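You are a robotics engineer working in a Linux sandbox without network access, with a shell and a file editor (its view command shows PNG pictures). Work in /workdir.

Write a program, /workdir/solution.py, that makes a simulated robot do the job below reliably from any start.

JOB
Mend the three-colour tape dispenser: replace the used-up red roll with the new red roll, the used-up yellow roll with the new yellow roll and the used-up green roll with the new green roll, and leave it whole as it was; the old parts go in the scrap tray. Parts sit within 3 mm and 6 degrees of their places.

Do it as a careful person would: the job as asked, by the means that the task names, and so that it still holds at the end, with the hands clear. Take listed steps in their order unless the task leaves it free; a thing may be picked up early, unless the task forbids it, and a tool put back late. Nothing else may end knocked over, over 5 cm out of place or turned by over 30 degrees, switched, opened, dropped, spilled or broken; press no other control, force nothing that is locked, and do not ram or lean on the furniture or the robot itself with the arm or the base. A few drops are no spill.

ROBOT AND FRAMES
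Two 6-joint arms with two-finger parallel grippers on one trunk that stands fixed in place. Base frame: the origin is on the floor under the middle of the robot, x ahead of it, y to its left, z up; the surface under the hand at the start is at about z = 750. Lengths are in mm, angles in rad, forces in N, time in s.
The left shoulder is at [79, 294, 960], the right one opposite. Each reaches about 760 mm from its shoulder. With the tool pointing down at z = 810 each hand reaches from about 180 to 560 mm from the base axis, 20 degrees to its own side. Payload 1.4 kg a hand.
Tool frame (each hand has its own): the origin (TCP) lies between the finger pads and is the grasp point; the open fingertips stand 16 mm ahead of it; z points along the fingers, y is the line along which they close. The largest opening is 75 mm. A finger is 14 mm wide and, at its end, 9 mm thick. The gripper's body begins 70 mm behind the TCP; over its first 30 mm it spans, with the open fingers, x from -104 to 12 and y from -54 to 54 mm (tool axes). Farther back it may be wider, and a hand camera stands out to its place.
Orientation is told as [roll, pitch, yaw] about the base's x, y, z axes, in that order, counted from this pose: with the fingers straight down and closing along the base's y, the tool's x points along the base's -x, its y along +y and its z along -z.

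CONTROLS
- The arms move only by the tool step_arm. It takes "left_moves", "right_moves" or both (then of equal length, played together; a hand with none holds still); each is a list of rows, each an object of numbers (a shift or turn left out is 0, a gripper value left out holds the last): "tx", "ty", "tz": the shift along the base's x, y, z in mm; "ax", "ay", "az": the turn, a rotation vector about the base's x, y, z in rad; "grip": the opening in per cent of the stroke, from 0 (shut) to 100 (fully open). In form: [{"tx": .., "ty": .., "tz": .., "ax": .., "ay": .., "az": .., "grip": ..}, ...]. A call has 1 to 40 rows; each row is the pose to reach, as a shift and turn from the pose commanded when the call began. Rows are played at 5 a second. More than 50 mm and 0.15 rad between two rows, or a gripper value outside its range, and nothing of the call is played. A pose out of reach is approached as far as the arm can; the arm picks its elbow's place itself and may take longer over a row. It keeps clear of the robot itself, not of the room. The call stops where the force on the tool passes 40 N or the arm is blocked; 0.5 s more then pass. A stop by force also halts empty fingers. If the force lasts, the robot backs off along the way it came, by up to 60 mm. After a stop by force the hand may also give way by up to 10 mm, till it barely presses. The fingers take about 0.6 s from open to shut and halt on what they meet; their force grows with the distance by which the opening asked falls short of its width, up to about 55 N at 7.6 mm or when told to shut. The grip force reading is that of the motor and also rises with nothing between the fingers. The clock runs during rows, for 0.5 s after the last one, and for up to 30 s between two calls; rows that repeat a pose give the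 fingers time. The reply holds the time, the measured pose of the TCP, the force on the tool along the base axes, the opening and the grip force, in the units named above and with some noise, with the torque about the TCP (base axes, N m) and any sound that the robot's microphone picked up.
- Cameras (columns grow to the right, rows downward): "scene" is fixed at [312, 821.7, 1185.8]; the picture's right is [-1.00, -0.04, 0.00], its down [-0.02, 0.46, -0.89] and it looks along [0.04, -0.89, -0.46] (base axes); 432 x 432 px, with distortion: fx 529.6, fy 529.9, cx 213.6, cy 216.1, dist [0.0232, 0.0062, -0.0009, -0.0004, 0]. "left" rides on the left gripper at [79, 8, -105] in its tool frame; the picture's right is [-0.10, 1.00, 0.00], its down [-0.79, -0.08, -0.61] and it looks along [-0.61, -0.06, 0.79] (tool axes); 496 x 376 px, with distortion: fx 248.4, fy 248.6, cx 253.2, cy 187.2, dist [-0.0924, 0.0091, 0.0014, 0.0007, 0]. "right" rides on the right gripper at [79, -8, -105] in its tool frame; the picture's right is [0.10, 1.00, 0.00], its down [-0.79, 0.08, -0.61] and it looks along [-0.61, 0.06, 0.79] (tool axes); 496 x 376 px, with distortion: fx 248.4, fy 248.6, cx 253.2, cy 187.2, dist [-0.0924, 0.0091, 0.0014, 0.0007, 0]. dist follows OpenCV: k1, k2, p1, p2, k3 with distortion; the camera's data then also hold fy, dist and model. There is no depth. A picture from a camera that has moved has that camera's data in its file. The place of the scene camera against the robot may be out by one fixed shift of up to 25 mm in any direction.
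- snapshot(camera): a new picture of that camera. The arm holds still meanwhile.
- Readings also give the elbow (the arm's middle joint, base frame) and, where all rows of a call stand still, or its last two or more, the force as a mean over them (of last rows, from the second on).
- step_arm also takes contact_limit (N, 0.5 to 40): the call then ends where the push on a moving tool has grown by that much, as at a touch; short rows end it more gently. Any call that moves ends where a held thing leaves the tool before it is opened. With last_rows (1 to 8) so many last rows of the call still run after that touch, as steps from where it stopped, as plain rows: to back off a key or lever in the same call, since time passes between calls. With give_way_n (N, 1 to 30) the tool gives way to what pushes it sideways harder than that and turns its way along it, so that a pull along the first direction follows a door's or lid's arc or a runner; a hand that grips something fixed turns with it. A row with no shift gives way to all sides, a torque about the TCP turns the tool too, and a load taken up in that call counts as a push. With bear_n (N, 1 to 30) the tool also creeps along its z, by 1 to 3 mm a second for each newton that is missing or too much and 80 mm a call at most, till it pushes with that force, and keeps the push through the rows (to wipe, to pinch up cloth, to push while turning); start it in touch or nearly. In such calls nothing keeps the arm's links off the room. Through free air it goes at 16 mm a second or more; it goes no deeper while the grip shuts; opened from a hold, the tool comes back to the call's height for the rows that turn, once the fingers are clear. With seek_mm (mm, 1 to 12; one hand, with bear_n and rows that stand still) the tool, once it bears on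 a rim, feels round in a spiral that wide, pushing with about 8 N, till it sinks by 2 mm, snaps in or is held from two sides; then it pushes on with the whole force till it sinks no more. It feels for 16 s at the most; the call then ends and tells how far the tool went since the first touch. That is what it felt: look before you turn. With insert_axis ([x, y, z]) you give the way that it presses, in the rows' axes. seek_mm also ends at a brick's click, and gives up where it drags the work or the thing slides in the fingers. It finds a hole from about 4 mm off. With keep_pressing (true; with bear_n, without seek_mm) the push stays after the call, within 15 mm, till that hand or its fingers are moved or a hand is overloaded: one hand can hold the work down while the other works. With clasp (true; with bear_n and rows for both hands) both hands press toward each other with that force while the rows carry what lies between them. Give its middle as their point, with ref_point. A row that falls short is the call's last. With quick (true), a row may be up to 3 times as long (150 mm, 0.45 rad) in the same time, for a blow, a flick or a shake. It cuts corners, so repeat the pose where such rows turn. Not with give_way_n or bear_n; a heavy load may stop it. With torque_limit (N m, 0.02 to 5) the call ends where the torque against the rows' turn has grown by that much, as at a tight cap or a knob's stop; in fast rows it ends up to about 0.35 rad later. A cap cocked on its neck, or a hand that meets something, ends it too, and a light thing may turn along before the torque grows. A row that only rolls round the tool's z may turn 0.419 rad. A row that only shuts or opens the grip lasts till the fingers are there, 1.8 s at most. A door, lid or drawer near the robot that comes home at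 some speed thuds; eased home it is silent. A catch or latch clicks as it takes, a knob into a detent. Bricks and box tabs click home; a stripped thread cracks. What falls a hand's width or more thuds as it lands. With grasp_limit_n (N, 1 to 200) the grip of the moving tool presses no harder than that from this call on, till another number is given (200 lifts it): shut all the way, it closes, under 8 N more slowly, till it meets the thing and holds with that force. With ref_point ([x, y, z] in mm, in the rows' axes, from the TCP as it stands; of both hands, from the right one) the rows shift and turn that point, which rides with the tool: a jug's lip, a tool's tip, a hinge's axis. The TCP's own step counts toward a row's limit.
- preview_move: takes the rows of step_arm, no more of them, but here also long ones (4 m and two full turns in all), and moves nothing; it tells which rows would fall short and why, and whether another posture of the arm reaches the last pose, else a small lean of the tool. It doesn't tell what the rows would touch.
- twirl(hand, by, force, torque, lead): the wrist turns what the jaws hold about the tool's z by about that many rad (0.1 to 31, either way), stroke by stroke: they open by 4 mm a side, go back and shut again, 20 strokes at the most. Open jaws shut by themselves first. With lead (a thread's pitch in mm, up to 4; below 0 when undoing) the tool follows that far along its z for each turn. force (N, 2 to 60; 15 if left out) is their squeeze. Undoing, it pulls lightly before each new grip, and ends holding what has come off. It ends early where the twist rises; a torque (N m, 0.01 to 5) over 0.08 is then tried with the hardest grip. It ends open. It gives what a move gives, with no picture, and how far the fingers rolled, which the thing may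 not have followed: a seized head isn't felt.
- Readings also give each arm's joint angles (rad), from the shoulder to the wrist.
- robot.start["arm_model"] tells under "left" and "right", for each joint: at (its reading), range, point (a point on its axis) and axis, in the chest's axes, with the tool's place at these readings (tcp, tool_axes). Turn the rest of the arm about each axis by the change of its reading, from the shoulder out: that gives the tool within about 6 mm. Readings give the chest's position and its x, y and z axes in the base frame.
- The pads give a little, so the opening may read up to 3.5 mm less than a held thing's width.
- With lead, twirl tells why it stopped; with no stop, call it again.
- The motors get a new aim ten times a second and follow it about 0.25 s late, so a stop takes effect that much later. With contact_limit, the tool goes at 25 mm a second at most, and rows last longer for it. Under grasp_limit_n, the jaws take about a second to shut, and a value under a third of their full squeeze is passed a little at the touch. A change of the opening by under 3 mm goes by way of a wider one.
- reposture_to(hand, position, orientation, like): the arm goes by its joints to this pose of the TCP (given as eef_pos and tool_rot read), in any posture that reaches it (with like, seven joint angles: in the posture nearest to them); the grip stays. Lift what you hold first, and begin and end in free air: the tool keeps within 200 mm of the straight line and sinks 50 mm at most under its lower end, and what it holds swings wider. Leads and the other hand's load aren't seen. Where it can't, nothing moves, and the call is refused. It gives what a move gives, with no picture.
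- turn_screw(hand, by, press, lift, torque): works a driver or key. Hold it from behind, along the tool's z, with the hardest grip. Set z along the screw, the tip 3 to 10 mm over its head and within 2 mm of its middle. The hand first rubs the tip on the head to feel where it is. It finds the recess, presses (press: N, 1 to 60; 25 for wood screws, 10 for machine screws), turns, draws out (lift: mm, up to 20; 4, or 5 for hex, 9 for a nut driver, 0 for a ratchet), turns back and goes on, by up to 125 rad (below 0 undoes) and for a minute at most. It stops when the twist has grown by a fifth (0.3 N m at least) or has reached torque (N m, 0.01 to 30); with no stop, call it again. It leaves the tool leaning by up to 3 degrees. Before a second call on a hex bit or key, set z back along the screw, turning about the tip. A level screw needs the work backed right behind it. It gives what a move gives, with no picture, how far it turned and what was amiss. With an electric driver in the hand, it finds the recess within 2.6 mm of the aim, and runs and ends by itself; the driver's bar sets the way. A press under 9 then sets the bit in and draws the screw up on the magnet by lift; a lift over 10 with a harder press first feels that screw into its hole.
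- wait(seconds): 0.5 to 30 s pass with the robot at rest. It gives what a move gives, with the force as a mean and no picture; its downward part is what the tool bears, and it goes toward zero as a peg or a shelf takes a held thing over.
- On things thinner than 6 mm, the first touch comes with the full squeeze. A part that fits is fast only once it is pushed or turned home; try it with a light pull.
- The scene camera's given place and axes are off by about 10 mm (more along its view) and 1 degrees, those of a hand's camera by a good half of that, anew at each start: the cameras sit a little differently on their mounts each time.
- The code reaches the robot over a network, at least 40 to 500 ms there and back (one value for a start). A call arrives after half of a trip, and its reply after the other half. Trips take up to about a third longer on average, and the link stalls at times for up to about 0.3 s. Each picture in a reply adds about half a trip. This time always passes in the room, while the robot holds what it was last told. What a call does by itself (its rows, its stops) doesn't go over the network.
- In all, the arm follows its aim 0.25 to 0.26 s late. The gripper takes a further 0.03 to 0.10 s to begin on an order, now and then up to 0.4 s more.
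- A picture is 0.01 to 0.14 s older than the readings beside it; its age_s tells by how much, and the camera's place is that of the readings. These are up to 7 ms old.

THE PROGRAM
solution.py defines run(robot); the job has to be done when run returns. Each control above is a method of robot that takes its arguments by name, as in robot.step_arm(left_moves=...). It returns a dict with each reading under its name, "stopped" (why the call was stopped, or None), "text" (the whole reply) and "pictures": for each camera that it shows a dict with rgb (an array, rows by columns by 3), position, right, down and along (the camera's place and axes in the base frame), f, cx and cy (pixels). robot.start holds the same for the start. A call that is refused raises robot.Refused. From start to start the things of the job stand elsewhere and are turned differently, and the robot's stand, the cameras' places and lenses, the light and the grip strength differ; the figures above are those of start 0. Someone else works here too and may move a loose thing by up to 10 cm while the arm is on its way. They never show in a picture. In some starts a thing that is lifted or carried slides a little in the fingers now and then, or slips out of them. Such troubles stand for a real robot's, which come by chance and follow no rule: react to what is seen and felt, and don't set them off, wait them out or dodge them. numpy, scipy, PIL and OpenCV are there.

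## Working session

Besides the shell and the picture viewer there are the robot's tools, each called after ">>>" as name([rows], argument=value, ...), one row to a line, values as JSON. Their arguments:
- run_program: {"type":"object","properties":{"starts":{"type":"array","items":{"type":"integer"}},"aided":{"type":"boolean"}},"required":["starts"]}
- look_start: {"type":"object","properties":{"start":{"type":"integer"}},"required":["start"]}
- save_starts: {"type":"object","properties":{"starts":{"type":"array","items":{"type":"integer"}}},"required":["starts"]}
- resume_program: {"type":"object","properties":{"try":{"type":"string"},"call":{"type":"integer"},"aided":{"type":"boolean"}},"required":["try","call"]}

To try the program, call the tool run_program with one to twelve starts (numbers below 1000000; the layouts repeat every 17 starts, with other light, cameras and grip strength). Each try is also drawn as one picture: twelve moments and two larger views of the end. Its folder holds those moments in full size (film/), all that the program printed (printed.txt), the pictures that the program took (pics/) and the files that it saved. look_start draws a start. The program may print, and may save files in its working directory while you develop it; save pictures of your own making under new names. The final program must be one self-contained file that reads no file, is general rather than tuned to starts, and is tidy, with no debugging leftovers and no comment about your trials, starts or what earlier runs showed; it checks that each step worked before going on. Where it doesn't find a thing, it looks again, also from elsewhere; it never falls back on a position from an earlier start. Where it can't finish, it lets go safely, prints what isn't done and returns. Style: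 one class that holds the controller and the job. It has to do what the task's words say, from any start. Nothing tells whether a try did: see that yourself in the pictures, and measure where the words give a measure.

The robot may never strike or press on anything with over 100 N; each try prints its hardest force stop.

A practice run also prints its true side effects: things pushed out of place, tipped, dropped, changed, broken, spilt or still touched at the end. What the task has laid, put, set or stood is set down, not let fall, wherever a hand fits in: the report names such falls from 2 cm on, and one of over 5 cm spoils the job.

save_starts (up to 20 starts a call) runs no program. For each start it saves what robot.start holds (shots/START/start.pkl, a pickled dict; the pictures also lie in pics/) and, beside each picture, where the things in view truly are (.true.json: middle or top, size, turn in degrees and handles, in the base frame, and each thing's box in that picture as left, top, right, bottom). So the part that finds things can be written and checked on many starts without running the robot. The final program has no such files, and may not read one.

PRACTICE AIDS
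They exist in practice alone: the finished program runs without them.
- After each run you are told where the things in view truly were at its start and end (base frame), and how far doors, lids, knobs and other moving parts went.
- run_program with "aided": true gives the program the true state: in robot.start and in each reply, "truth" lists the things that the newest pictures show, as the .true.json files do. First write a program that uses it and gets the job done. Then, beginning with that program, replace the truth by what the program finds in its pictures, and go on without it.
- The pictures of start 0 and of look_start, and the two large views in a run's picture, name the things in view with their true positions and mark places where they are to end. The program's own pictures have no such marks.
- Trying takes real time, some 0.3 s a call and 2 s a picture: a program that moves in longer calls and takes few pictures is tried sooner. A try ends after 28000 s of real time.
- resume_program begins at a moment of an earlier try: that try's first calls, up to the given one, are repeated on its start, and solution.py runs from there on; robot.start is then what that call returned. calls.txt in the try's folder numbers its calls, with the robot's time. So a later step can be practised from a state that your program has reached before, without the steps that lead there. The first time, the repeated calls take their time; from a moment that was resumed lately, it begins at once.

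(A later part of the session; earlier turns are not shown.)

```bash
cd /workdir; wc -l src/*.py dev.py; cat src/a_geometry.py src/b_vision.py
```

```text
   212 src/a_geometry.py
   144 src/b_vision.py
   223 src/c_models.py
   175 src/d_find.py
   234 src/e_robot.py
   290 src/f_see.py
   196 src/g_plan.py
   363 src/h_job.py
   122 dev.py
  1959 total
"""Change the three rolls of a three-colour tape dispenser with two arms."""
from collections import Counter
from contextlib import suppress
from functools import lru_cache
from itertools import chain, islice, product
from types import SimpleNamespace as Record

import cv2
import numpy as np
from scipy.spatial import ConvexHull
from scipy.spatial.transform import Rotation

# Lengths are in mm. Poses are 4 x 4 matrices. Rolls, cores and spindles have their axis along
# their own x, which points from the spindle's nose to its collar. The dispenser's frame has its
# origin in the middle spindle, x along the spindles, y toward the cutters and z up.
COLOURS = ("red", "yellow", "green")
BAY = {"red": 54.0, "yellow": 0.0, "green": -54.0}
TABLE = 750.0
AXLE_HEIGHT = 45.0
ROLL, CORE, BORE, HALF = 27.0, 17.0, 13.0, 9.5
DRUM, COLLAR, NOSE, SPINDLE, PIN = 12.5, 15.0, 15.5, 18.5, 24.5
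TRAY = Record(half=np.array([85.0, 65.0]), floor=4.0, rim=25.0)
STROKE = 75.0
GLOSS = 0.35  # A shiny mantle mirrors its surroundings at the edges and looks this much thinner.
X, Y, Z = np.eye(3)
SIDE = {"left": 1, "right": -1}


# ---------------------------------------------------------------------------------- geometry

def unit(v):
    v = np.asarray(v, float)
    return v / np.maximum(np.linalg.norm(v, axis=-1, keepdims=True), 1e-9)


def norm(v):
    return float(np.linalg.norm(v))


def turn(vector):
    return cv2.Rodrigues(np.asarray(vector, float))[0]


def turn_of(matrix):
    return Rotation.from_matrix(matrix[:3, :3]).as_rotvec()


def pose(rotation=np.eye(3), at=(0, 0, 0)):
    T = np.eye(4)
    T[:3, :3], T[:3, 3] = rotation, at
    return T


def shift(vector):
    return pose(at=vector)


def spin(axis, degrees):
    return pose(turn(unit(axis) * np.radians(degrees)))


def inverse(T):
    return pose(T[:3, :3].T, -T[:3, :3].T @ T[:3, 3])


def apply(T, points):
    return np.asarray(points, float) @ T[:3, :3].T + T[:3, 3]


def axis_pose(at, axis, up):
    """The pose at a point with its x along the axis and its z as near to `up` as can be."""
    x = unit(axis)
    z = unit(up - x * (x @ up))
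    return pose(np.c_[x, np.cross(z, x), z], at)


def blend(A, B, share):
    rotation = turn(turn_of(B @ inverse(A)) * share) @ A[:3, :3]
    return pose(rotation, A[:3, 3] + (B[:3, 3] - A[:3, 3]) * share)


def difference(A, B):
    """The shift and the turn that lead from B to A."""
    return np.r_[A[:3, 3] - B[:3, 3], turn_of(A @ inverse(B))]


def apart(A, B):
    """The distance and the angle (rad) between two poses."""
    return norm(A[:3, 3] - B[:3, 3]), norm(turn_of(A @ inverse(B)))


def angle(a, b):
    return float(np.degrees(np.arccos(np.clip(unit(a) @ unit(b), -1, 1))))


def cheapest(options):
    """From pairs of a cost and a choice, the choice that costs least; None if there is none."""
    return min(options, key=lambda option: option[0], default=(0, None))[1]


def lattice(*spans):
    axes = [np.arange(-int(reach / step), int(reach / step) + 1) * step for reach, step in spans]
    return np.stack(np.meshgrid(*axes, indexing="ij"), -1).reshape(-1, len(axes))


def solid(corners, grow=0.0):
    """A convex body as rows of planes (n, d), with n.p + d < 0 inside."""
    planes = np.unique(ConvexHull(np.asarray(corners, float)).equations.round(5), axis=0)
    return planes - [0, 0, 0, grow]


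def box(low, high):
    return np.r_[np.c_[np.eye(3), -np.asarray(high, float)], np.c_[-np.eye(3), low]]


def cylinder(radius, start, end, grow=0.0, sides=20):
    t = np.arange(sides) * 2 * np.pi / sides
    mantle = np.c_[np.zeros(sides), np.cos(t), np.sin(t), np.full(sides, -radius)]
    return np.r_[mantle, [[-1, 0, 0, start], [1, 0, 0, -end]]] - [0, 0, 0, grow]


def moved(T, solids):
    back = inverse(T)
    return [planes @ back for planes in solids]


def clearance(points, solids):
    """About the least distance between the points and the solids; below zero inside."""
    return min([(points @ s[:, :3].T + s[:, 3]).max(1).min() for s in solids], default=999.0)


def entry(points, planes):
    """At which share of its way from the origin each point's ray enters a solid; infinite if never."""
    slope = points @ planes[:, :3].T
    slope = np.where(np.abs(slope) < 1e-9, 1e-9, slope)
    shares = -planes[:, 3] / slope
    enters = np.where(slope < 0, shares, 0).max(1)
    return np.where(enters < np.where(slope > 0, shares, np.inf).min(1), enters, np.inf)


# -------------------------------------------------------------------------------- kinematics

def make_arm(model, chest):
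    """An arm that turns, bends three times in an upright plane, leans out of it and rolls."""
    used = [i for i, axis in enumerate(model["axis"]) if norm(axis) > 0.5]
    u, _, vt = np.linalg.svd(np.array(model["tool_axes"]).T)
    points, axes = apply(chest, model["point"])[used], unit(np.array(model["axis"])[used] @ chest[:3, :3].T)
    tool = chest @ pose(u @ vt, model["tcp"])
    wrist = points[5] + axes[5] * ((points[4] - points[5]) @ axes[5])
    flat, sense = unit((wrist - points[0]) * (1, 1, 0)) + 1j * Z, -np.sign(axes[0][2])
    arm = Record(used=used, zero=np.array(model["at"])[used], range=np.array(model["range"])[used],
                 points=points, axes=axes, tool=tool, wrist=apply(inverse(tool), wrist),
                 shoulder=(points[1] - points[0]) @ flat, links=np.abs(np.diff(points[1:4] @ flat)),
                 offset=(wrist - points[3]) @ flat / (sense * axes[4] @ flat),
                 senses=np.array([sense, 1, 1, 1, sense, sense]))
    arm.start = link_angles(arm, tool)
    return arm


def link_angles(arm, T):
    """The joints' angles, but for their zeros, at one or many poses of the tool."""
    x, z = T[..., :3, 0], T[..., :3, 2]
    wrist = T[..., :3, :3] @ arm.wrist + T[..., :3, 3] - arm.points[0]
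    out = unit(wrist * (1, 1, 0))
    across, flat = np.cross(Z, out), out + 1j * Z
    ahead = unit(np.cross(z, across))
    hand, (upper, fore) = (ahead * flat).sum(-1), arm.links
    span = (wrist * flat).sum(-1) - arm.shoulder - arm.offset * hand
    bend = np.arccos(np.clip((upper ** 2 + abs(span) ** 2 - fore ** 2) / (2 * upper * abs(span)), -1, 1))
    first = np.angle(span) + bend
    second = np.angle(span - upper * np.exp(1j * first))
    return np.stack([-np.arctan2(out[..., 1], out[..., 0]), -first, first - second, second - np.angle(hand),
                     np.arcsin(np.clip((z * across).sum(-1), -1, 1)),
                     np.arctan2((np.cross(ahead, x) * z).sum(-1), -(ahead * x).sum(-1))], -1)


def solve(arm, T):
    """The joint angles for one or many poses of the tool."""
    q, middle = arm.zero + arm.senses * (link_angles(arm, T) - arm.start), arm.range.mean(1)
    return (q - middle + np.pi) % (2 * np.pi) - np.pi + middle


def margin(arm, q):
    """How far (rad) joint angles are from their limits and from a straight elbow."""
    return np.minimum(np.minimum(q - arm.range[:, 0], arm.range[:, 1] - q).min(-1), q[..., 2] - 0.4)


def forward(arm, q):
    """The tool's pose, and a point and the direction of each joint's axis."""
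    R, t, points, axes = np.eye(3), np.zeros(3), [], []
    for point, axis, change in zip(arm.points, arm.axes, q - arm.zero):
        points.append(R @ point + t)
        axes.append(R @ axis)
        R = R @ turn(axis * change)
        t = points[-1] - R @ point
    return pose(R, t) @ arm.tool, np.array(points), np.array(axes)


def joint_loads(arm, q):
    """A rough guess of the torque (N m) that the arm's weight puts on each joint."""
    T, points, axes = forward(arm, q)
    masses = [(1, points[1:3].mean(0), 1.2), (2, points[2:4].mean(0), 1.0),
              (3, points[3:5].mean(0), 0.45), (5, apply(T, (-40, 0, -120)), 1.0)]
    return np.array([sum(axes[j] @ np.cross(at - points[j], -Z * 9.81e-3 * mass)
                         for link, at, mass in masses if link >= j) for j in range(6)])


def joint_errors(terms, loads):
    """True less read joint angles: an offset, a sag under load and the play taken up by it."""
    offset, sag, play = np.reshape(terms, (3, 6))
    return offset + sag * loads + play * np.tanh(loads / 0.1)


# ------------------------------------------------------------------- fitting edges in pictures
# A model maps the eye's place (in the model's frame) to its edges and its solids. Edges are four
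# arrays: points, directions, the way to the edge's inner side, and the change of colour that is
# expected on going there (zero for any).

LIGHT, DARK, ANY = np.ones(3) / 3, -np.ones(3) / 3, np.zeros(3)
HUE = {"red": np.array([0.8, -0.6, -0.2]), "yellow": np.array([0.4, 0.3, -0.7]),
       "green": np.array([-0.7, 0.8, -0.1])}


def make_view(picture):
    u, _, vt = np.linalg.svd(np.c_[picture["right"], picture["down"], picture["along"]])
    image = np.asarray(picture["rgb"], np.float32)
    sample = image[:int(0.45 * len(image))].reshape(-1, 3)
    return Record(image=image * (120 / max(np.percentile(sample.mean(1), 70), 40)),
                  camera=pose(u @ vt, picture["position"]), solids=[], slopes={},
                  focal=np.array([picture["f"], picture.get("fy", picture["f"])]),
                  centre=np.array([picture["cx"], picture["cy"]]),
                  dist=np.array(picture.get("dist", np.zeros(5)), float))


def project(view, points):
    depth = np.maximum(points[..., 2], 1.0)
    x, y = points[..., 0] / depth, points[..., 1] / depth
    k1, k2, p1, p2, k3 = view.dist
    r = np.minimum(x * x + y * y, 3.0)
    bent = [x * k + 2 * p1 * x * y + p2 * (r + 2 * x * x), y * k + p1 * (r + 2 * y * y) + 2 * p2 * x * y]
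    return np.stack(bent, -1) * view.focal + view.centre


def on_level(view, pixels, height):
    """Where the rays of the pixels meet a level plane, in the base frame."""
    K = np.array([[view.focal[0], 0, view.centre[0]], [0, view.focal[1], view.centre[1]], [0, 0, 1]])
    flat = cv2.undistortPoints(np.asarray(pixels, float).reshape(-1, 1, 2), K, view.dist)[:, 0]
    rays = np.c_[flat, np.ones(len(flat))] @ view.camera[:3, :3].T
    eye = view.camera[:3, 3]
    return eye + rays * ((height - eye[2]) / np.minimum(rays[:, 2:], -1e-3))


def in_sight(view, points, solids=(), border=4):
    """The pixels of points given in the camera's frame, and which of them can be seen."""
    pixels = project(view, points)
    size = np.array(view.image.shape[1::-1])
    seen = (points[:, 2] > 20) & (pixels > border).all(1) & (pixels < size - 1 - border).all(1)
    for planes in [*solids, *view.solids]:
        seen[seen] = entry(points[seen], planes) >= 1
    return pixels, seen


def visible_edges(view, model, T):
    (points, along, inward, change), solids = model(inverse(T)[:3, 3])
    pixels, seen = in_sight(view, apply(T, points), moved(T, solids))
    points, along, inward, change, pixels = (a[seen] for a in (points, along, inward, change, pixels))
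    normals = unit(project(view, apply(T, points + 0.1 * along)) - pixels)[:, ::-1] * [-1, 1]
    inside = project(view, apply(T, points + 0.1 * inward)) - pixels
    return points, pixels, normals * np.where((inside * normals).sum(1) < 0, -1, 1)[:, None], change


def edge_strength(step, change):
    return np.where(np.abs(change).sum(-1) > 0, (step * change).sum(-1), np.abs(step).mean(-1))


def search_edges(view, pixels, normals, change, reach):
    """The offsets and strengths of the four best edges along each normal."""
    offsets = np.arange(-reach - 1.5, reach + 1.51, 0.5)
    profile = 0
    for aside in (-1, 0, 1):
        at = (pixels + aside * normals[:, ::-1] * [-1, 1])[:, None] + normals[:, None] * offsets[:, None]
        profile += cv2.remap(view.image, at.astype(np.float32), None, cv2.INTER_LINEAR,
                             borderMode=cv2.BORDER_REPLICATE) / 3
    step = (profile[:, 4:] + profile[:, 3:-1] - profile[:, 1:-3] - profile[:, :-4]) / 2
    strength = edge_strength(step, change[:, None])
    a, b, c = strength[:, :-2], strength[:, 1:-1], strength[:, 2:]
    peaks = np.where((b > a) & (b >= c) & (b > 3), b, 0)
    places = offsets[3:-3] + np.clip(0.25 * (a - c) / np.minimum(a - 2 * b + c, -1e-6), -0.5, 0.5)
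    best = np.argsort(-peaks, 1)[:, :4]
    return np.take_along_axis(places, best, 1), np.take_along_axis(peaks, best, 1)


def track(view, model, start, slack, play, reaches=(5, 3, 2), prior=None):
    """Refine a pose (camera frame) that is known to about `slack` mm and `play` rad."""
    T, prior = start, start if prior is None else prior
    stiffness = np.diag(1 / np.repeat([slack, play], 3) ** 2)
    for reach in reaches:
        points, pixels, normals, change = visible_edges(view, model, T)
        if len(points) < 12:
            return Record(T=T, score=0.0, count=0)
        offsets, strength = search_edges(view, pixels, normals, change, reach)
        aims, rows = (pixels * normals).sum(1)[:, None] + offsets, np.arange(len(points))
        for k in range(6):
            sigma = max(0.5, 0.5 * reach * 0.75 ** k)
            placed = apply(T, points)
            pixels = project(view, placed)
            misses = aims - (pixels * normals).sum(1)[:, None]
            weights = np.minimum(strength / 25, 1) / (1 + (misses / sigma) ** 2) ** 2
            pick = weights.argmax(1)
            miss, weight = misses[rows, pick], weights[rows, pick] / (2 * sigma) ** 2
            G = np.stack([((project(view, placed + e / 20) - pixels) * normals).sum(1) * 20
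                          for e in np.eye(3)], 1)
            J = np.c_[G, np.cross(placed - T[:3, 3], G)]
            H = J.T @ (J * weight[:, None]) + stiffness
            step = np.linalg.solve(H, J.T @ (weight * miss) + stiffness @ difference(prior, T))
            T = pose(turn(step[3:]) @ T[:3, :3], T[:3, 3] + step[:3])
    good = (np.abs(miss) < 1) & (strength[rows, pick] > 5)
    return Record(T=T, score=good.mean(), count=good.sum(), spread=np.linalg.inv(H),
                  pixels=pixels, good=good)


def sweep(view, model, T, slack, keep, rough=False):
    """The poses within `slack` mm at which the model's edges lie best on the picture's, with scores."""
    points, _, normals, change = visible_edges(view, model, T)
    if len(points) < 12:
        return []
    size = max(norm(T[:3, 3]), 50) / view.focal[0]
    step = max(1.5 * size, slack / (5 if rough else 12))
    shifts = lattice((0 if rough else slack, max(4 * step, slack / 3)), (slack, step), (slack, step))
    shifts = apply(axis_pose((0, 0, 0), T[:3, 3], Y), shifts)
    blur = 1.5 if step < 2 * size else 2.5
    if blur not in view.slopes:
        soft = cv2.GaussianBlur(view.image, (0, 0), blur) * blur / 3.2
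        view.slopes[blur] = np.dstack([cv2.Sobel(soft, -1, 1, 0), cv2.Sobel(soft, -1, 0, 1)])
    few = np.unique(np.linspace(0, len(points) - 1, 100).astype(int))
    pixels = np.rint(project(view, apply(T, points[few]) + shifts[:, None])).astype(int)
    pixels = np.clip(pixels, 0, np.array(view.image.shape[1::-1]) - 1)
    either = ~change[few].any(1)
    weights = normals[few, :, None] * np.where(either[:, None], LIGHT, change[few])[:, None]
    strength = np.einsum("spk,pk->sp", view.slopes[blur][pixels[..., 1], pixels[..., 0]], weights.reshape(-1, 6))
    scores = np.clip(np.where(either, abs(strength), strength) / 20, -0.3, 1).sum(1) / (len(few) + 20)
    found = []
    for _ in range(keep):
        best = scores.argmax()
        found.append(Record(T=shift(shifts[best]) @ T, score=scores[best]))
        scores[np.abs(pixels - pixels[best]).max((1, 2)) < 3 * blur] = -1
    return found


def fit(view, model, guess, slack, play, keep=3):
    """Find a model within `slack` mm of a guessed pose in the camera's frame."""
    starts = [guess] + [start.T for start in sweep(view, model, guess, slack, keep)]
    fits = [track(view, model, T, slack, play, prior=guess) for T in starts]
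    return max(fits, key=lambda f: f.count * f.score)
```

```bash
cd /workdir; cat src/c_models.py src/d_find.py
```

```text
# ------------------------------------------------------------------------ shapes of the things

def lines(items, step, trim=1.0):
    """Edges along straight lines, each given as start, end, inner side and change of colour."""
    rows = []
    for start, end, inward, change in items:
        start, span = np.array(start, float), np.subtract(end, start)
        count = max(1, round((norm(span) - 2 * trim) / step) + 1)
        for t in np.linspace(trim, norm(span) - trim, count + 2)[1:-1]:
            rows.append([start + unit(span) * t, unit(span), inward, change])
    return tuple(np.array(rows, float).reshape(-1, 4, 3).transpose(1, 0, 2))


def arc(eye, radius, place, inward, change, facing=(-1.0, 1.0)):
    """Edges on a circle round x where the mantle faces the eye so much; inward is (x, radial)."""
    t = np.linspace(0, 2 * np.pi, int(3.2 * radius), endpoint=False)
    out = np.c_[np.zeros(len(t)), np.cos(t), np.sin(t)]
    toward = (unit(eye - out * radius - X * place) * out).sum(1)
    out = out[(toward > facing[0]) & (toward < facing[1])]
    return (out * radius + X * place, np.cross(X, out), out * inward[1] + X * inward[0],
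            np.tile(change, (len(out), 1)))


def flanks(eye, radius, start, end, change):
    """The two straight edges in a cylinder's outline."""
    distance, items = np.hypot(eye[1], eye[2]), []
    for side in (-1, 1) if distance > radius + 1 else ():
        t = np.arctan2(eye[2], eye[1]) + side * np.arccos(radius / distance)
        out = np.array([0, np.cos(t), np.sin(t)])
        items.append((out * radius + X * start, out * radius + X * end, -out, change))
    return lines(items, 2.0, 0.0)


def rims(eye, radius, start, end, change):
    """The round edges in a cylinder's outline."""
    return [arc(eye, radius, place, (0, -1), change, (-1, -0.05)) if side * (eye[0] - place) > 0
            else arc(eye, radius, place, (-side, 0), change, (0.1, 1))
            for side, place in ((-1, start), (1, end))]


def joined(parts):
    return tuple(np.concatenate(arrays) for arrays in zip(*parts))


def parts_of(radius, spindle):
    """A new roll, a used-up core or a bare spindle as cylinders: radius, start, end and material.
    `spindle` tells how far a spindle stands out of its home in a ring; it is None without one."""
    parts = {ROLL: [(ROLL, -HALF, HALF, "tape"), (CORE, -HALF - 0.1, HALF + 0.1, "card")],
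             CORE: [(CORE, -HALF, HALF, "card"), (CORE + 0.1, -3.2, 3.2, "tape")], DRUM: []}[radius]
    if spindle is None:
        return parts + [(BORE, -HALF - 0.2, HALF + 0.2, "air")]
    return parts + [(r, start + spindle, end + spindle, "black")
                    for r, start, end in ((DRUM, -NOSE, HALF), (COLLAR, HALF, SPINDLE), (2.5, -PIN, PIN))]


def round_model(colour, radius, spindle):
    """The edges of what `parts_of` describes."""
    hue, parts = HUE[colour], parts_of(radius, spindle)
    solids = [cylinder(r, start, end, -0.7) for r, start, end, _ in parts[:1] + parts[1 + (radius > DRUM):]]

    def model(eye):
        face, outline, edges = np.sign(eye[0]) * HALF, hue if radius == ROLL else ANY, []
        if radius > DRUM:
            edges += rims(eye, radius, -HALF, HALF, outline)
            edges.append(flanks(eye, radius, -HALF, HALF, outline))
        if radius == ROLL:
            edges.append(arc(eye, CORE, face, (0, 1), hue * 0.5 + DARK * 0.7))
        if radius == CORE:
            edges += [arc(eye, CORE, side * 3.2, (-side, 0), hue + DARK * 0.36, (0.12, 1)) for side in (-1, 1)]
        if spindle is None:
            edges.append(arc(eye, BORE, face, (0, 1), LIGHT))
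        else:
            drum, collar = ((r - GLOSS, start, end, DARK) for r, start, end, _ in parts[-3:-1])
            edges += [rims(eye, *drum)[0], flanks(eye, *drum), flanks(eye, *collar), rims(eye, *collar)[1]]
        return joined(edges), solids
    return model


def dispenser_shape():
    half, base, slot = 7.35, -30.7, 3.7
    outer = 81 + half
    wall = [(-46.5, -8.8), (-25, 12), (-7.9, 12), (7.9, 12), (24, 12), (50, -0.3)]
    brow, foot = np.array([0, 84.8, -0.3]), np.array([0, 97.3, base])
    items, solids = [], []
    for x in (-81, -27, 27, 81):
        for side in (-1, 1):
            face = x + side * half
            items += [((face, *wall[k]), (face, *wall[k + 1]), -side * X, LIGHT if abs(face) < 85 else ANY)
                      for k in (0, 1, 3, 4)]
            items.append(((x - half, side * 7.9, 12), (x + half, side * 7.9, 12), side * Y, LIGHT))
        for outline in ([(-46.5, base), *wall[:3], (-slot, 5.4), (-slot, base)],
                        [(slot, base), (slot, 5.4), *wall[3:], (50, base)],
                        [(-slot, base), (slot, base), (slot, -2.5), (-slot, -2.5)]):
            solids.append(solid([(x + side * half, *p) for p in outline for side in (-1, 1)], -0.4))
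    front = [(50, base), wall[-1], brow[1:], foot[1:]]
    solids.append(solid([(side * outer, *p) for p in front for side in (-1, 1)], -0.4))
    for colour, x in BAY.items():
        items.append(((x - 27 + half, *wall[-1]), (x + 27 - half, *wall[-1]), Y, LIGHT))
        left, right, hue = X * (x - 13.9), X * (x + 13.9), HUE[colour]
        for a, b in ((np.array([0, 54, -0.3]), np.array([0, 72, -0.3])),
                     (brow + (foot - brow) * 0.22 + Y * 0.3, brow + (foot - brow) * 0.77 + Y * 0.3)):
            items += [(a + left, a + right, b - a, hue), (b + left, b + right, a - b, hue),
                      (a + left, b + left, X, hue), (a + right, b + right, -X, hue)]
    for side in (-1, 1):
        items.append(((side * outer, -46.5, base), foot + side * outer * X, Z, LIGHT))
        items.append(((side * outer, *wall[-1]), brow + side * outer * X, -side * X, ANY))
    items.append((foot - outer * X, foot + outer * X, Z, LIGHT))
    return lines(items, 4.0, 0.0), solids + [box((-89.5, -54, -AXLE_HEIGHT), (89.5, 100, base - 1))]


DISPENSER_EDGES, DISPENSER_SOLIDS = dispenser_shape()
LABELS = [(0, 63, 0), (0, 91, -15)]
FINGER = [(6.5, 15, 2.7), (-6.4, 15, 2.7), (6.5, -12, 7.5), (-25.5, -12, 7.5), (6.5, -48, 22.4),
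          (-38, -30, 10), (6.5, -62, 24), (-62, -48, 14), (-100, -62, 14)]


def finger_model(width):
    """The outline of both fingers as their own camera sees it; FINGER holds x, z and thickness."""
    items = []
    for side in (-1, 1):
        def at(x, z, thick):
            return np.array([x, side * (width / 2 + thick), z])
        tip, heel = at(6.5, 15, 0), at(-6.4, 15, 0)
        items += [(tip, at(*FINGER[0]), -Z, DARK), (at(*FINGER[0]), at(*FINGER[2]), -side * Y, DARK),
                  (at(*FINGER[2]), at(6.5, -43, 20.3), -side * Y, DARK), (tip, heel, side * Y, DARK),
                  (heel, at(-32, -21, 0), side * Y, DARK)]
    edges = joined([lines(items, 2.0, 0.5), lines(items[::5], 0.4, 0.6)])
    return lambda eye: (edges, [])


def hand_parts(width):
    """The corners of a hand's two fingers, body, wrist and camera, in the tool's frame."""
    fingers = [np.array([(x, side * (width / 2 + k * thick), z) for x, z, thick in FINGER for k in (0, 1)])
               for side in (-1, 1)]
    corners = np.array([(x, y, z) for x in (-1, 1) for y in (-1, 1) for z in (-1, 1)])
    return fingers + [corners * half + middle for half, middle in (
        ((58, 56, 19), (-46, 0, -81)), ((34, 34, 55), (-45, 0, -155)), ((58, 19, 15), (46, 0, -116)))]


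@lru_cache(None)
def hand_shape(width):
    """A hand's convex parts, and points along their edges that are densest at the fingertips."""
    parts, points = hand_parts(width), []
    for finger in parts[:2]:
        for a, b in ((0, 2), (0, 12), (1, 5), (2, 16), (3, 17), (5, 13), (3, 7), (7, 17)):
            points.append(finger[a] + np.outer(np.linspace(0, 1, 14 if a < 4 < b else 5) ** 2, finger[b] - finger[a]))
    points += [part.mean(0) + lattice((1, 0.5), (1, 1), (1, 1)) * np.ptp(part, axis=0) / 2 for part in parts[2:]]
    body = parts[2].mean(0) + lattice((1, 0.2), (1, 0.2), (1, 1)) * np.ptp(parts[2], axis=0) / 2
    return Record(solids=[solid(part) for part in parts], points=np.concatenate(points), body=body)


def hand_solids(width, grow=0.0):
    return [planes - [0, 0, 0, grow] for planes in hand_shape(round(width)).solids]


def hand_points(width=STROKE):
    return hand_shape(round(width)).points


def bodies_apart(A, B):
    """How far the bodies of two hands are from where the robot itself would keep them apart."""
    shape = hand_shape(STROKE)
    return min(clearance(apply(T, shape.body), shape.solids[2:3]) for T in (inverse(A) @ B, inverse(B) @ A)) - 21


def hands_apart(A, width, B, other_width):
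    """The clearance between two hands."""
    return min(clearance(apply(inverse(B) @ A, hand_points(width)), hand_solids(other_width)),
               clearance(apply(inverse(A) @ B, hand_points(other_width)), hand_solids(width)), bodies_apart(A, B))


def nominal_camera(hand):
    right, along = unit([-0.0975 * SIDE[hand], 0.9952, 0]), np.array([-0.6091, -0.0596 * SIDE[hand], 0.7908])
    along = unit(along - right * (along @ right))
    return pose(np.c_[right, np.cross(along, right), along], (79.2, 7.7 * SIDE[hand], -104.3))


def in_hand(tilt, along, depth):
    """A thing's pose in the tool's frame: its axis is `tilt` degrees off the way back along the
    fingers, and the point `along` its axis lies `depth` ahead of the TCP."""
    axis = np.array([-np.sin(np.radians(tilt)), 0, -np.cos(np.radians(tilt))])
    return axis_pose(Z * depth - axis * along, axis, np.cross(axis, Y))


TRUNK = [box((-150, -445, 780), (160, 445, 852)), box((0, 250, 850), (110, 350, 1050)),
         box((0, -350, 850), (110, -250, 1050))]


def in_side_walls(points, *places):
    """Which points are so far aside of the desk's middle and of these places that a wall may stand there."""
    ys = [place[1, 3] for place in places]
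    low, high = min([-300] + ys) - 85, max([300] + ys) + 85
    return (points[:, 0] > 280) & (points[:, 2] < TABLE + 215) & ((points[:, 1] < low) | (points[:, 1] > high))


def make_thing(name, colour, radius, force, spindle):
    """`fast` tells whether a spindle has snapped into it, `shifted` whether it has been set down
    elsewhere, `hint` where to look if its place is lost, and `missed` how often that was in vain."""
    return Record(name=name, colour=colour, radius=radius, force=force, spindle=spindle, fast=spindle is not None,
                  place=None, shifted=False, hint=np.array([350, -250, TABLE]), missed=0, done=False)


def model_of(thing):
    return round_model(thing.colour, thing.radius, thing.spindle)


def solids_of(thing):
    return [cylinder(r, start, end, 1) for r, start, end, _ in parts_of(thing.radius, thing.spindle)]


def resting_height(parts, axis):
    """How far a round thing's middle is above its lowest point."""
    return max(r * np.hypot(*axis[:2]) - min(start * axis[2], end * axis[2]) for r, start, end, _ in parts)


def girth(thing, grip):
    """The width of a thing where the pads meet it."""
    return 2 * (COLLAR if apply(inverse(grip), 10 * Z)[0] > HALF else thing.radius)


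def from_side(grip):
    return abs(grip[2, 0]) < 0.68

# ------------------------------------------------------------------- finding things by colour

def tape_mask(view, colour):
    """Which pixels have one of the tapes' colours."""
    image = cv2.GaussianBlur(view.image, (0, 0), 0.8)
    level = image.mean(2)
    plain = (image.max(2) - image.min(2) < 0.3 * level) & (level > 60)
    if plain.any():
        image = image / unit(np.median(image[plain], 0))
    hue, saturation, value = cv2.split(cv2.cvtColor(np.float32(image / 441), cv2.COLOR_RGB2HSV))
    middle, spread, least = {"red": (0, 16, 0.42), "yellow": (46, 12, 0.55), "green": (135, 28, 0.38)}[colour]
    return (np.abs((hue - middle + 180) % 360 - 180) < spread) & (saturation > least) & (value > 0.1)


def colour_blobs(view, colour):
    """The middles and areas of the patches of one of the tapes' colours."""
    _, _, stats, middles = cv2.connectedComponentsWithStats(np.uint8(tape_mask(view, colour)))
    return [(middle, stat[4]) for middle, stat in zip(middles[1:], stats[1:]) if stat[4] >= 10]


def on_desk(point):
    return 120 < point[0] < 760 and abs(point[1]) < 620


def dispenser_guesses(view):
    """Poses of the dispenser that rows of red, yellow and green patches suggest."""
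    guesses = []
    for _, ahead, height in (*LABELS, (0, 0, 10)):
        spots = {}
        for colour in COLOURS:
            pixels = [middle for middle, _ in colour_blobs(view, colour)]
            places = on_level(view, pixels, TABLE + AXLE_HEIGHT + height) if pixels else []
            spots[colour] = [p for p in places if on_desk(p)]
        for red in spots["red"]:
            for green in spots["green"]:
                middle = (red + green) / 2
                if abs(norm(red - green) - 108) < 22 and any(norm(p - middle) < 12 for p in spots["yellow"]):
                    guess = axis_pose(middle, red - green, Z) @ shift((0, -ahead, -height))
                    if all(apart(guess, other)[0] > 10 for other in guesses):
                        guesses.append(guess)
    return guesses


def patches(view, thing):
    """Places, just above the desk, of patches that have the colour and about the size of a thing."""
    if thing.radius == DRUM:
        grey, seen = top_view(view, CELLS, TABLE + DRUM, np.log(view.image.mean(2) + 15))
        grey = np.where(seen, grey, np.log(135))
        contrast = cv2.GaussianBlur(grey, (0, 0), 6) - cv2.GaussianBlur(grey, (0, 0), 2)
        peaks = (contrast == cv2.dilate(contrast, np.ones((7, 7)))) & (contrast > 0.15) & seen
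        return [np.r_[cell, TABLE + DRUM] for cell in CELLS[peaks] if on_desk(cell)]
    places, (least, most) = [], (300, 5500) if thing.radius == ROLL else (25, 500)
    for middle, area in colour_blobs(view, thing.colour):
        place = on_level(view, middle, TABLE + DRUM)[0]
        if on_desk(place) and least < area * (norm(place - view.camera[:3, 3]) / view.focal[0]) ** 2 < most:
            places.append(place)
    return places


def paint_match(view, masks, parts, T):
    """The share of a round thing's visible surface that looks like the material it should be."""
    rays = T[:3, 3] + lattice((42, 2), (42, 2), (0, 1))
    shares = np.array([entry(rays, planes) for planes in moved(T, [cylinder(*part[:3]) for part in parts])])
    hit = np.isfinite(shares.min(0))
    pixels, seen = in_sight(view, rays[hit] * shares.min(0)[hit, None])
    columns, rows = np.rint(pixels[seen]).astype(int).T
    agrees = np.array([masks[part[3]] for part in parts])[shares.argmin(0)[hit][seen], rows, columns]
    return agrees.sum() / (len(agrees) + 5)


def likeliest(fits):
    """The fit of a round thing whose edges and colours agree best with the picture, if they do at all."""
    return max((f for f in fits if f.score > 0.6 and f.count > 35 and f.paint > 0.8),
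               key=lambda f: f.score * f.count * f.paint ** 4, default=None)


def paint_masks(view, colour):
    tape, grey = tape_mask(view, colour), view.image.mean(2)
    return {"tape": cv2.dilate(np.uint8(tape), np.ones((3, 3))) > 0, "card": ~tape & (grey > 50),
            "black": ~tape & (grey < 70), "air": ~tape}


def top_view(view, cells, height, image):
    """An image of the view sampled at the cells of a level plane, and which cells it shows."""
    points = np.c_[cells.reshape(-1, 2), np.full(cells[..., 0].size, height)]
    pixels, seen = in_sight(view, apply(inverse(view.camera), points))
    pixels = pixels.reshape(cells.shape).astype(np.float32)
    return cv2.remap(image, pixels, None, cv2.INTER_LINEAR), seen.reshape(cells.shape[:2])


def tray_edges():
    items = []
    for k in (0, 1):
        for side in (-1, 1):
            out, along = side * np.eye(3)[k], np.eye(3)[1 - k] * (TRAY.half[1 - k] - 14)
            for height in (2, TRAY.rim - 1):
                middle = out * TRAY.half[k] + Z * height
                items.append((middle - along, middle + along, -out, DARK))
    return lines(items, 5.0)


def tray_model(eye, edges=tray_edges()):
    points, _, inward, _ = edges
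    near_side = ((points - eye) * inward).sum(1) > 0
    outline = near_side == (points[:, 2] < TRAY.rim / 2)
    return tuple(a[outline] for a in edges), []


CELL = 4.0
FARTHEST = 630.0  # No hand could work in a tray that stood farther ahead.
CELLS = np.stack(np.meshgrid(np.arange(100, 780, CELL), np.arange(-640, 640, CELL), indexing="ij"), -1)


def tray_guesses(view):
    """Poses at which a dark patch of the scrap tray's size lies in lighter surroundings."""
    grey, seen = top_view(view, CELLS, TABLE + TRAY.rim / 2, view.image.mean(2))
    if seen.sum() < 1500:
        return []
    dark = np.where(seen, np.where(grey < 0.55 * np.percentile(grey[seen], 70), 1, -1), 0).astype(np.float32)
    offsets, found = lattice((140, CELL), (140, CELL)), []
    for degrees in range(0, 180, 10):
        local = offsets @ spin(Z, degrees)[:2, :2]
        beyond = (np.abs(local) - TRAY.half).max(1).reshape(71, 71)
        inner, outer = beyond < -6, (beyond > 14) & (beyond < 34)
        inside = cv2.filter2D(dark, -1, inner / np.float32(inner.sum()), borderType=cv2.BORDER_CONSTANT)
        around = cv2.filter2D(dark, -1, outer / np.float32(outer.sum()), borderType=cv2.BORDER_CONSTANT)
        match = (np.minimum(inside, -1.5 * around) + 0.3 * (inside - around)) * (CELLS[..., 0] < FARTHEST)
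        cell = np.unravel_index(match.argmax(), match.shape)
        found.append((match[cell], shift((*CELLS[cell], TABLE)) @ spin(Z, degrees)))
    return [T for match, T in sorted(found, key=lambda f: -f[0])[:3] if match > 0.6]


def desk_view(view, image):
    """An image of the view sampled at the desk's cells, and which of them it shows steeply enough."""
    (cells, seen), eye = top_view(view, CELLS, TABLE, image), view.camera[:3, 3]
    return cells, seen & cells_near(eye, 1.6 * (eye[2] - TABLE))


def sharp_cells(view):
    """Which cells of the desk a view shows, and on which it shows an edge that is no soft shadow."""
    fine, coarse = (cv2.GaussianBlur(view.image.mean(2), (0, 0), sigma) for sigma in (1, 2))
    sharpness, seen = desk_view(view, cv2.dilate(np.abs(fine - coarse) / (coarse + 20), np.ones((5, 5))))
    return cv2.erode(np.uint8(seen), np.ones((3, 3))) > 0, sharpness > 0.02


def bridged(cells):
    """Marked cells with the gaps in straight rows of them filled."""
    ends = [np.rint(7 * spin(Z, degrees)[:2, 0]).astype(int) for degrees in range(0, 180, 10)]
    rulers = [cv2.line(np.zeros((15, 15), np.uint8), (7 - end).tolist(), (7 + end).tolist(), 1) for end in ends]
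    return np.any([cv2.morphologyEx(np.uint8(cells), cv2.MORPH_CLOSE, ruler) for ruler in rulers], 0)


def bare_cells(view):
    """Which cells of the desk a view shows, and which of them look like its bare top."""
    soft = cv2.GaussianBlur(view.image, (0, 0), 1.3)
    slope = np.hypot(cv2.Sobel(soft, -1, 1, 0), cv2.Sobel(soft, -1, 0, 1)).max(2) / (8 * soft.mean(2) + 80)
    colour, seen = desk_view(view, soft)
    smooth = seen & (desk_view(view, slope)[0] < 0.018)
    sample = colour[smooth & (CELLS[..., 0] > 280) & (colour.mean(2) > 60)]
    if len(sample) < 200:
        return seen & False, seen & False
    ratio = colour / np.median(sample, 0)
    level = ratio.mean(2)
    return seen, smooth & (np.ptp(ratio, axis=2) < 0.16 * level) & (level > 0.62) & (level < 1.3)


def cells_near(point, radius):
    return np.linalg.norm(CELLS - point[:2], axis=2) < radius


def cell_of(points):
    index = np.rint((np.asarray(points)[..., :2] - CELLS[0, 0]) / CELL).astype(int)
    return tuple(np.moveaxis(np.clip(index, 0, np.array(CELLS.shape[:2]) - 1), -1, 0))
```

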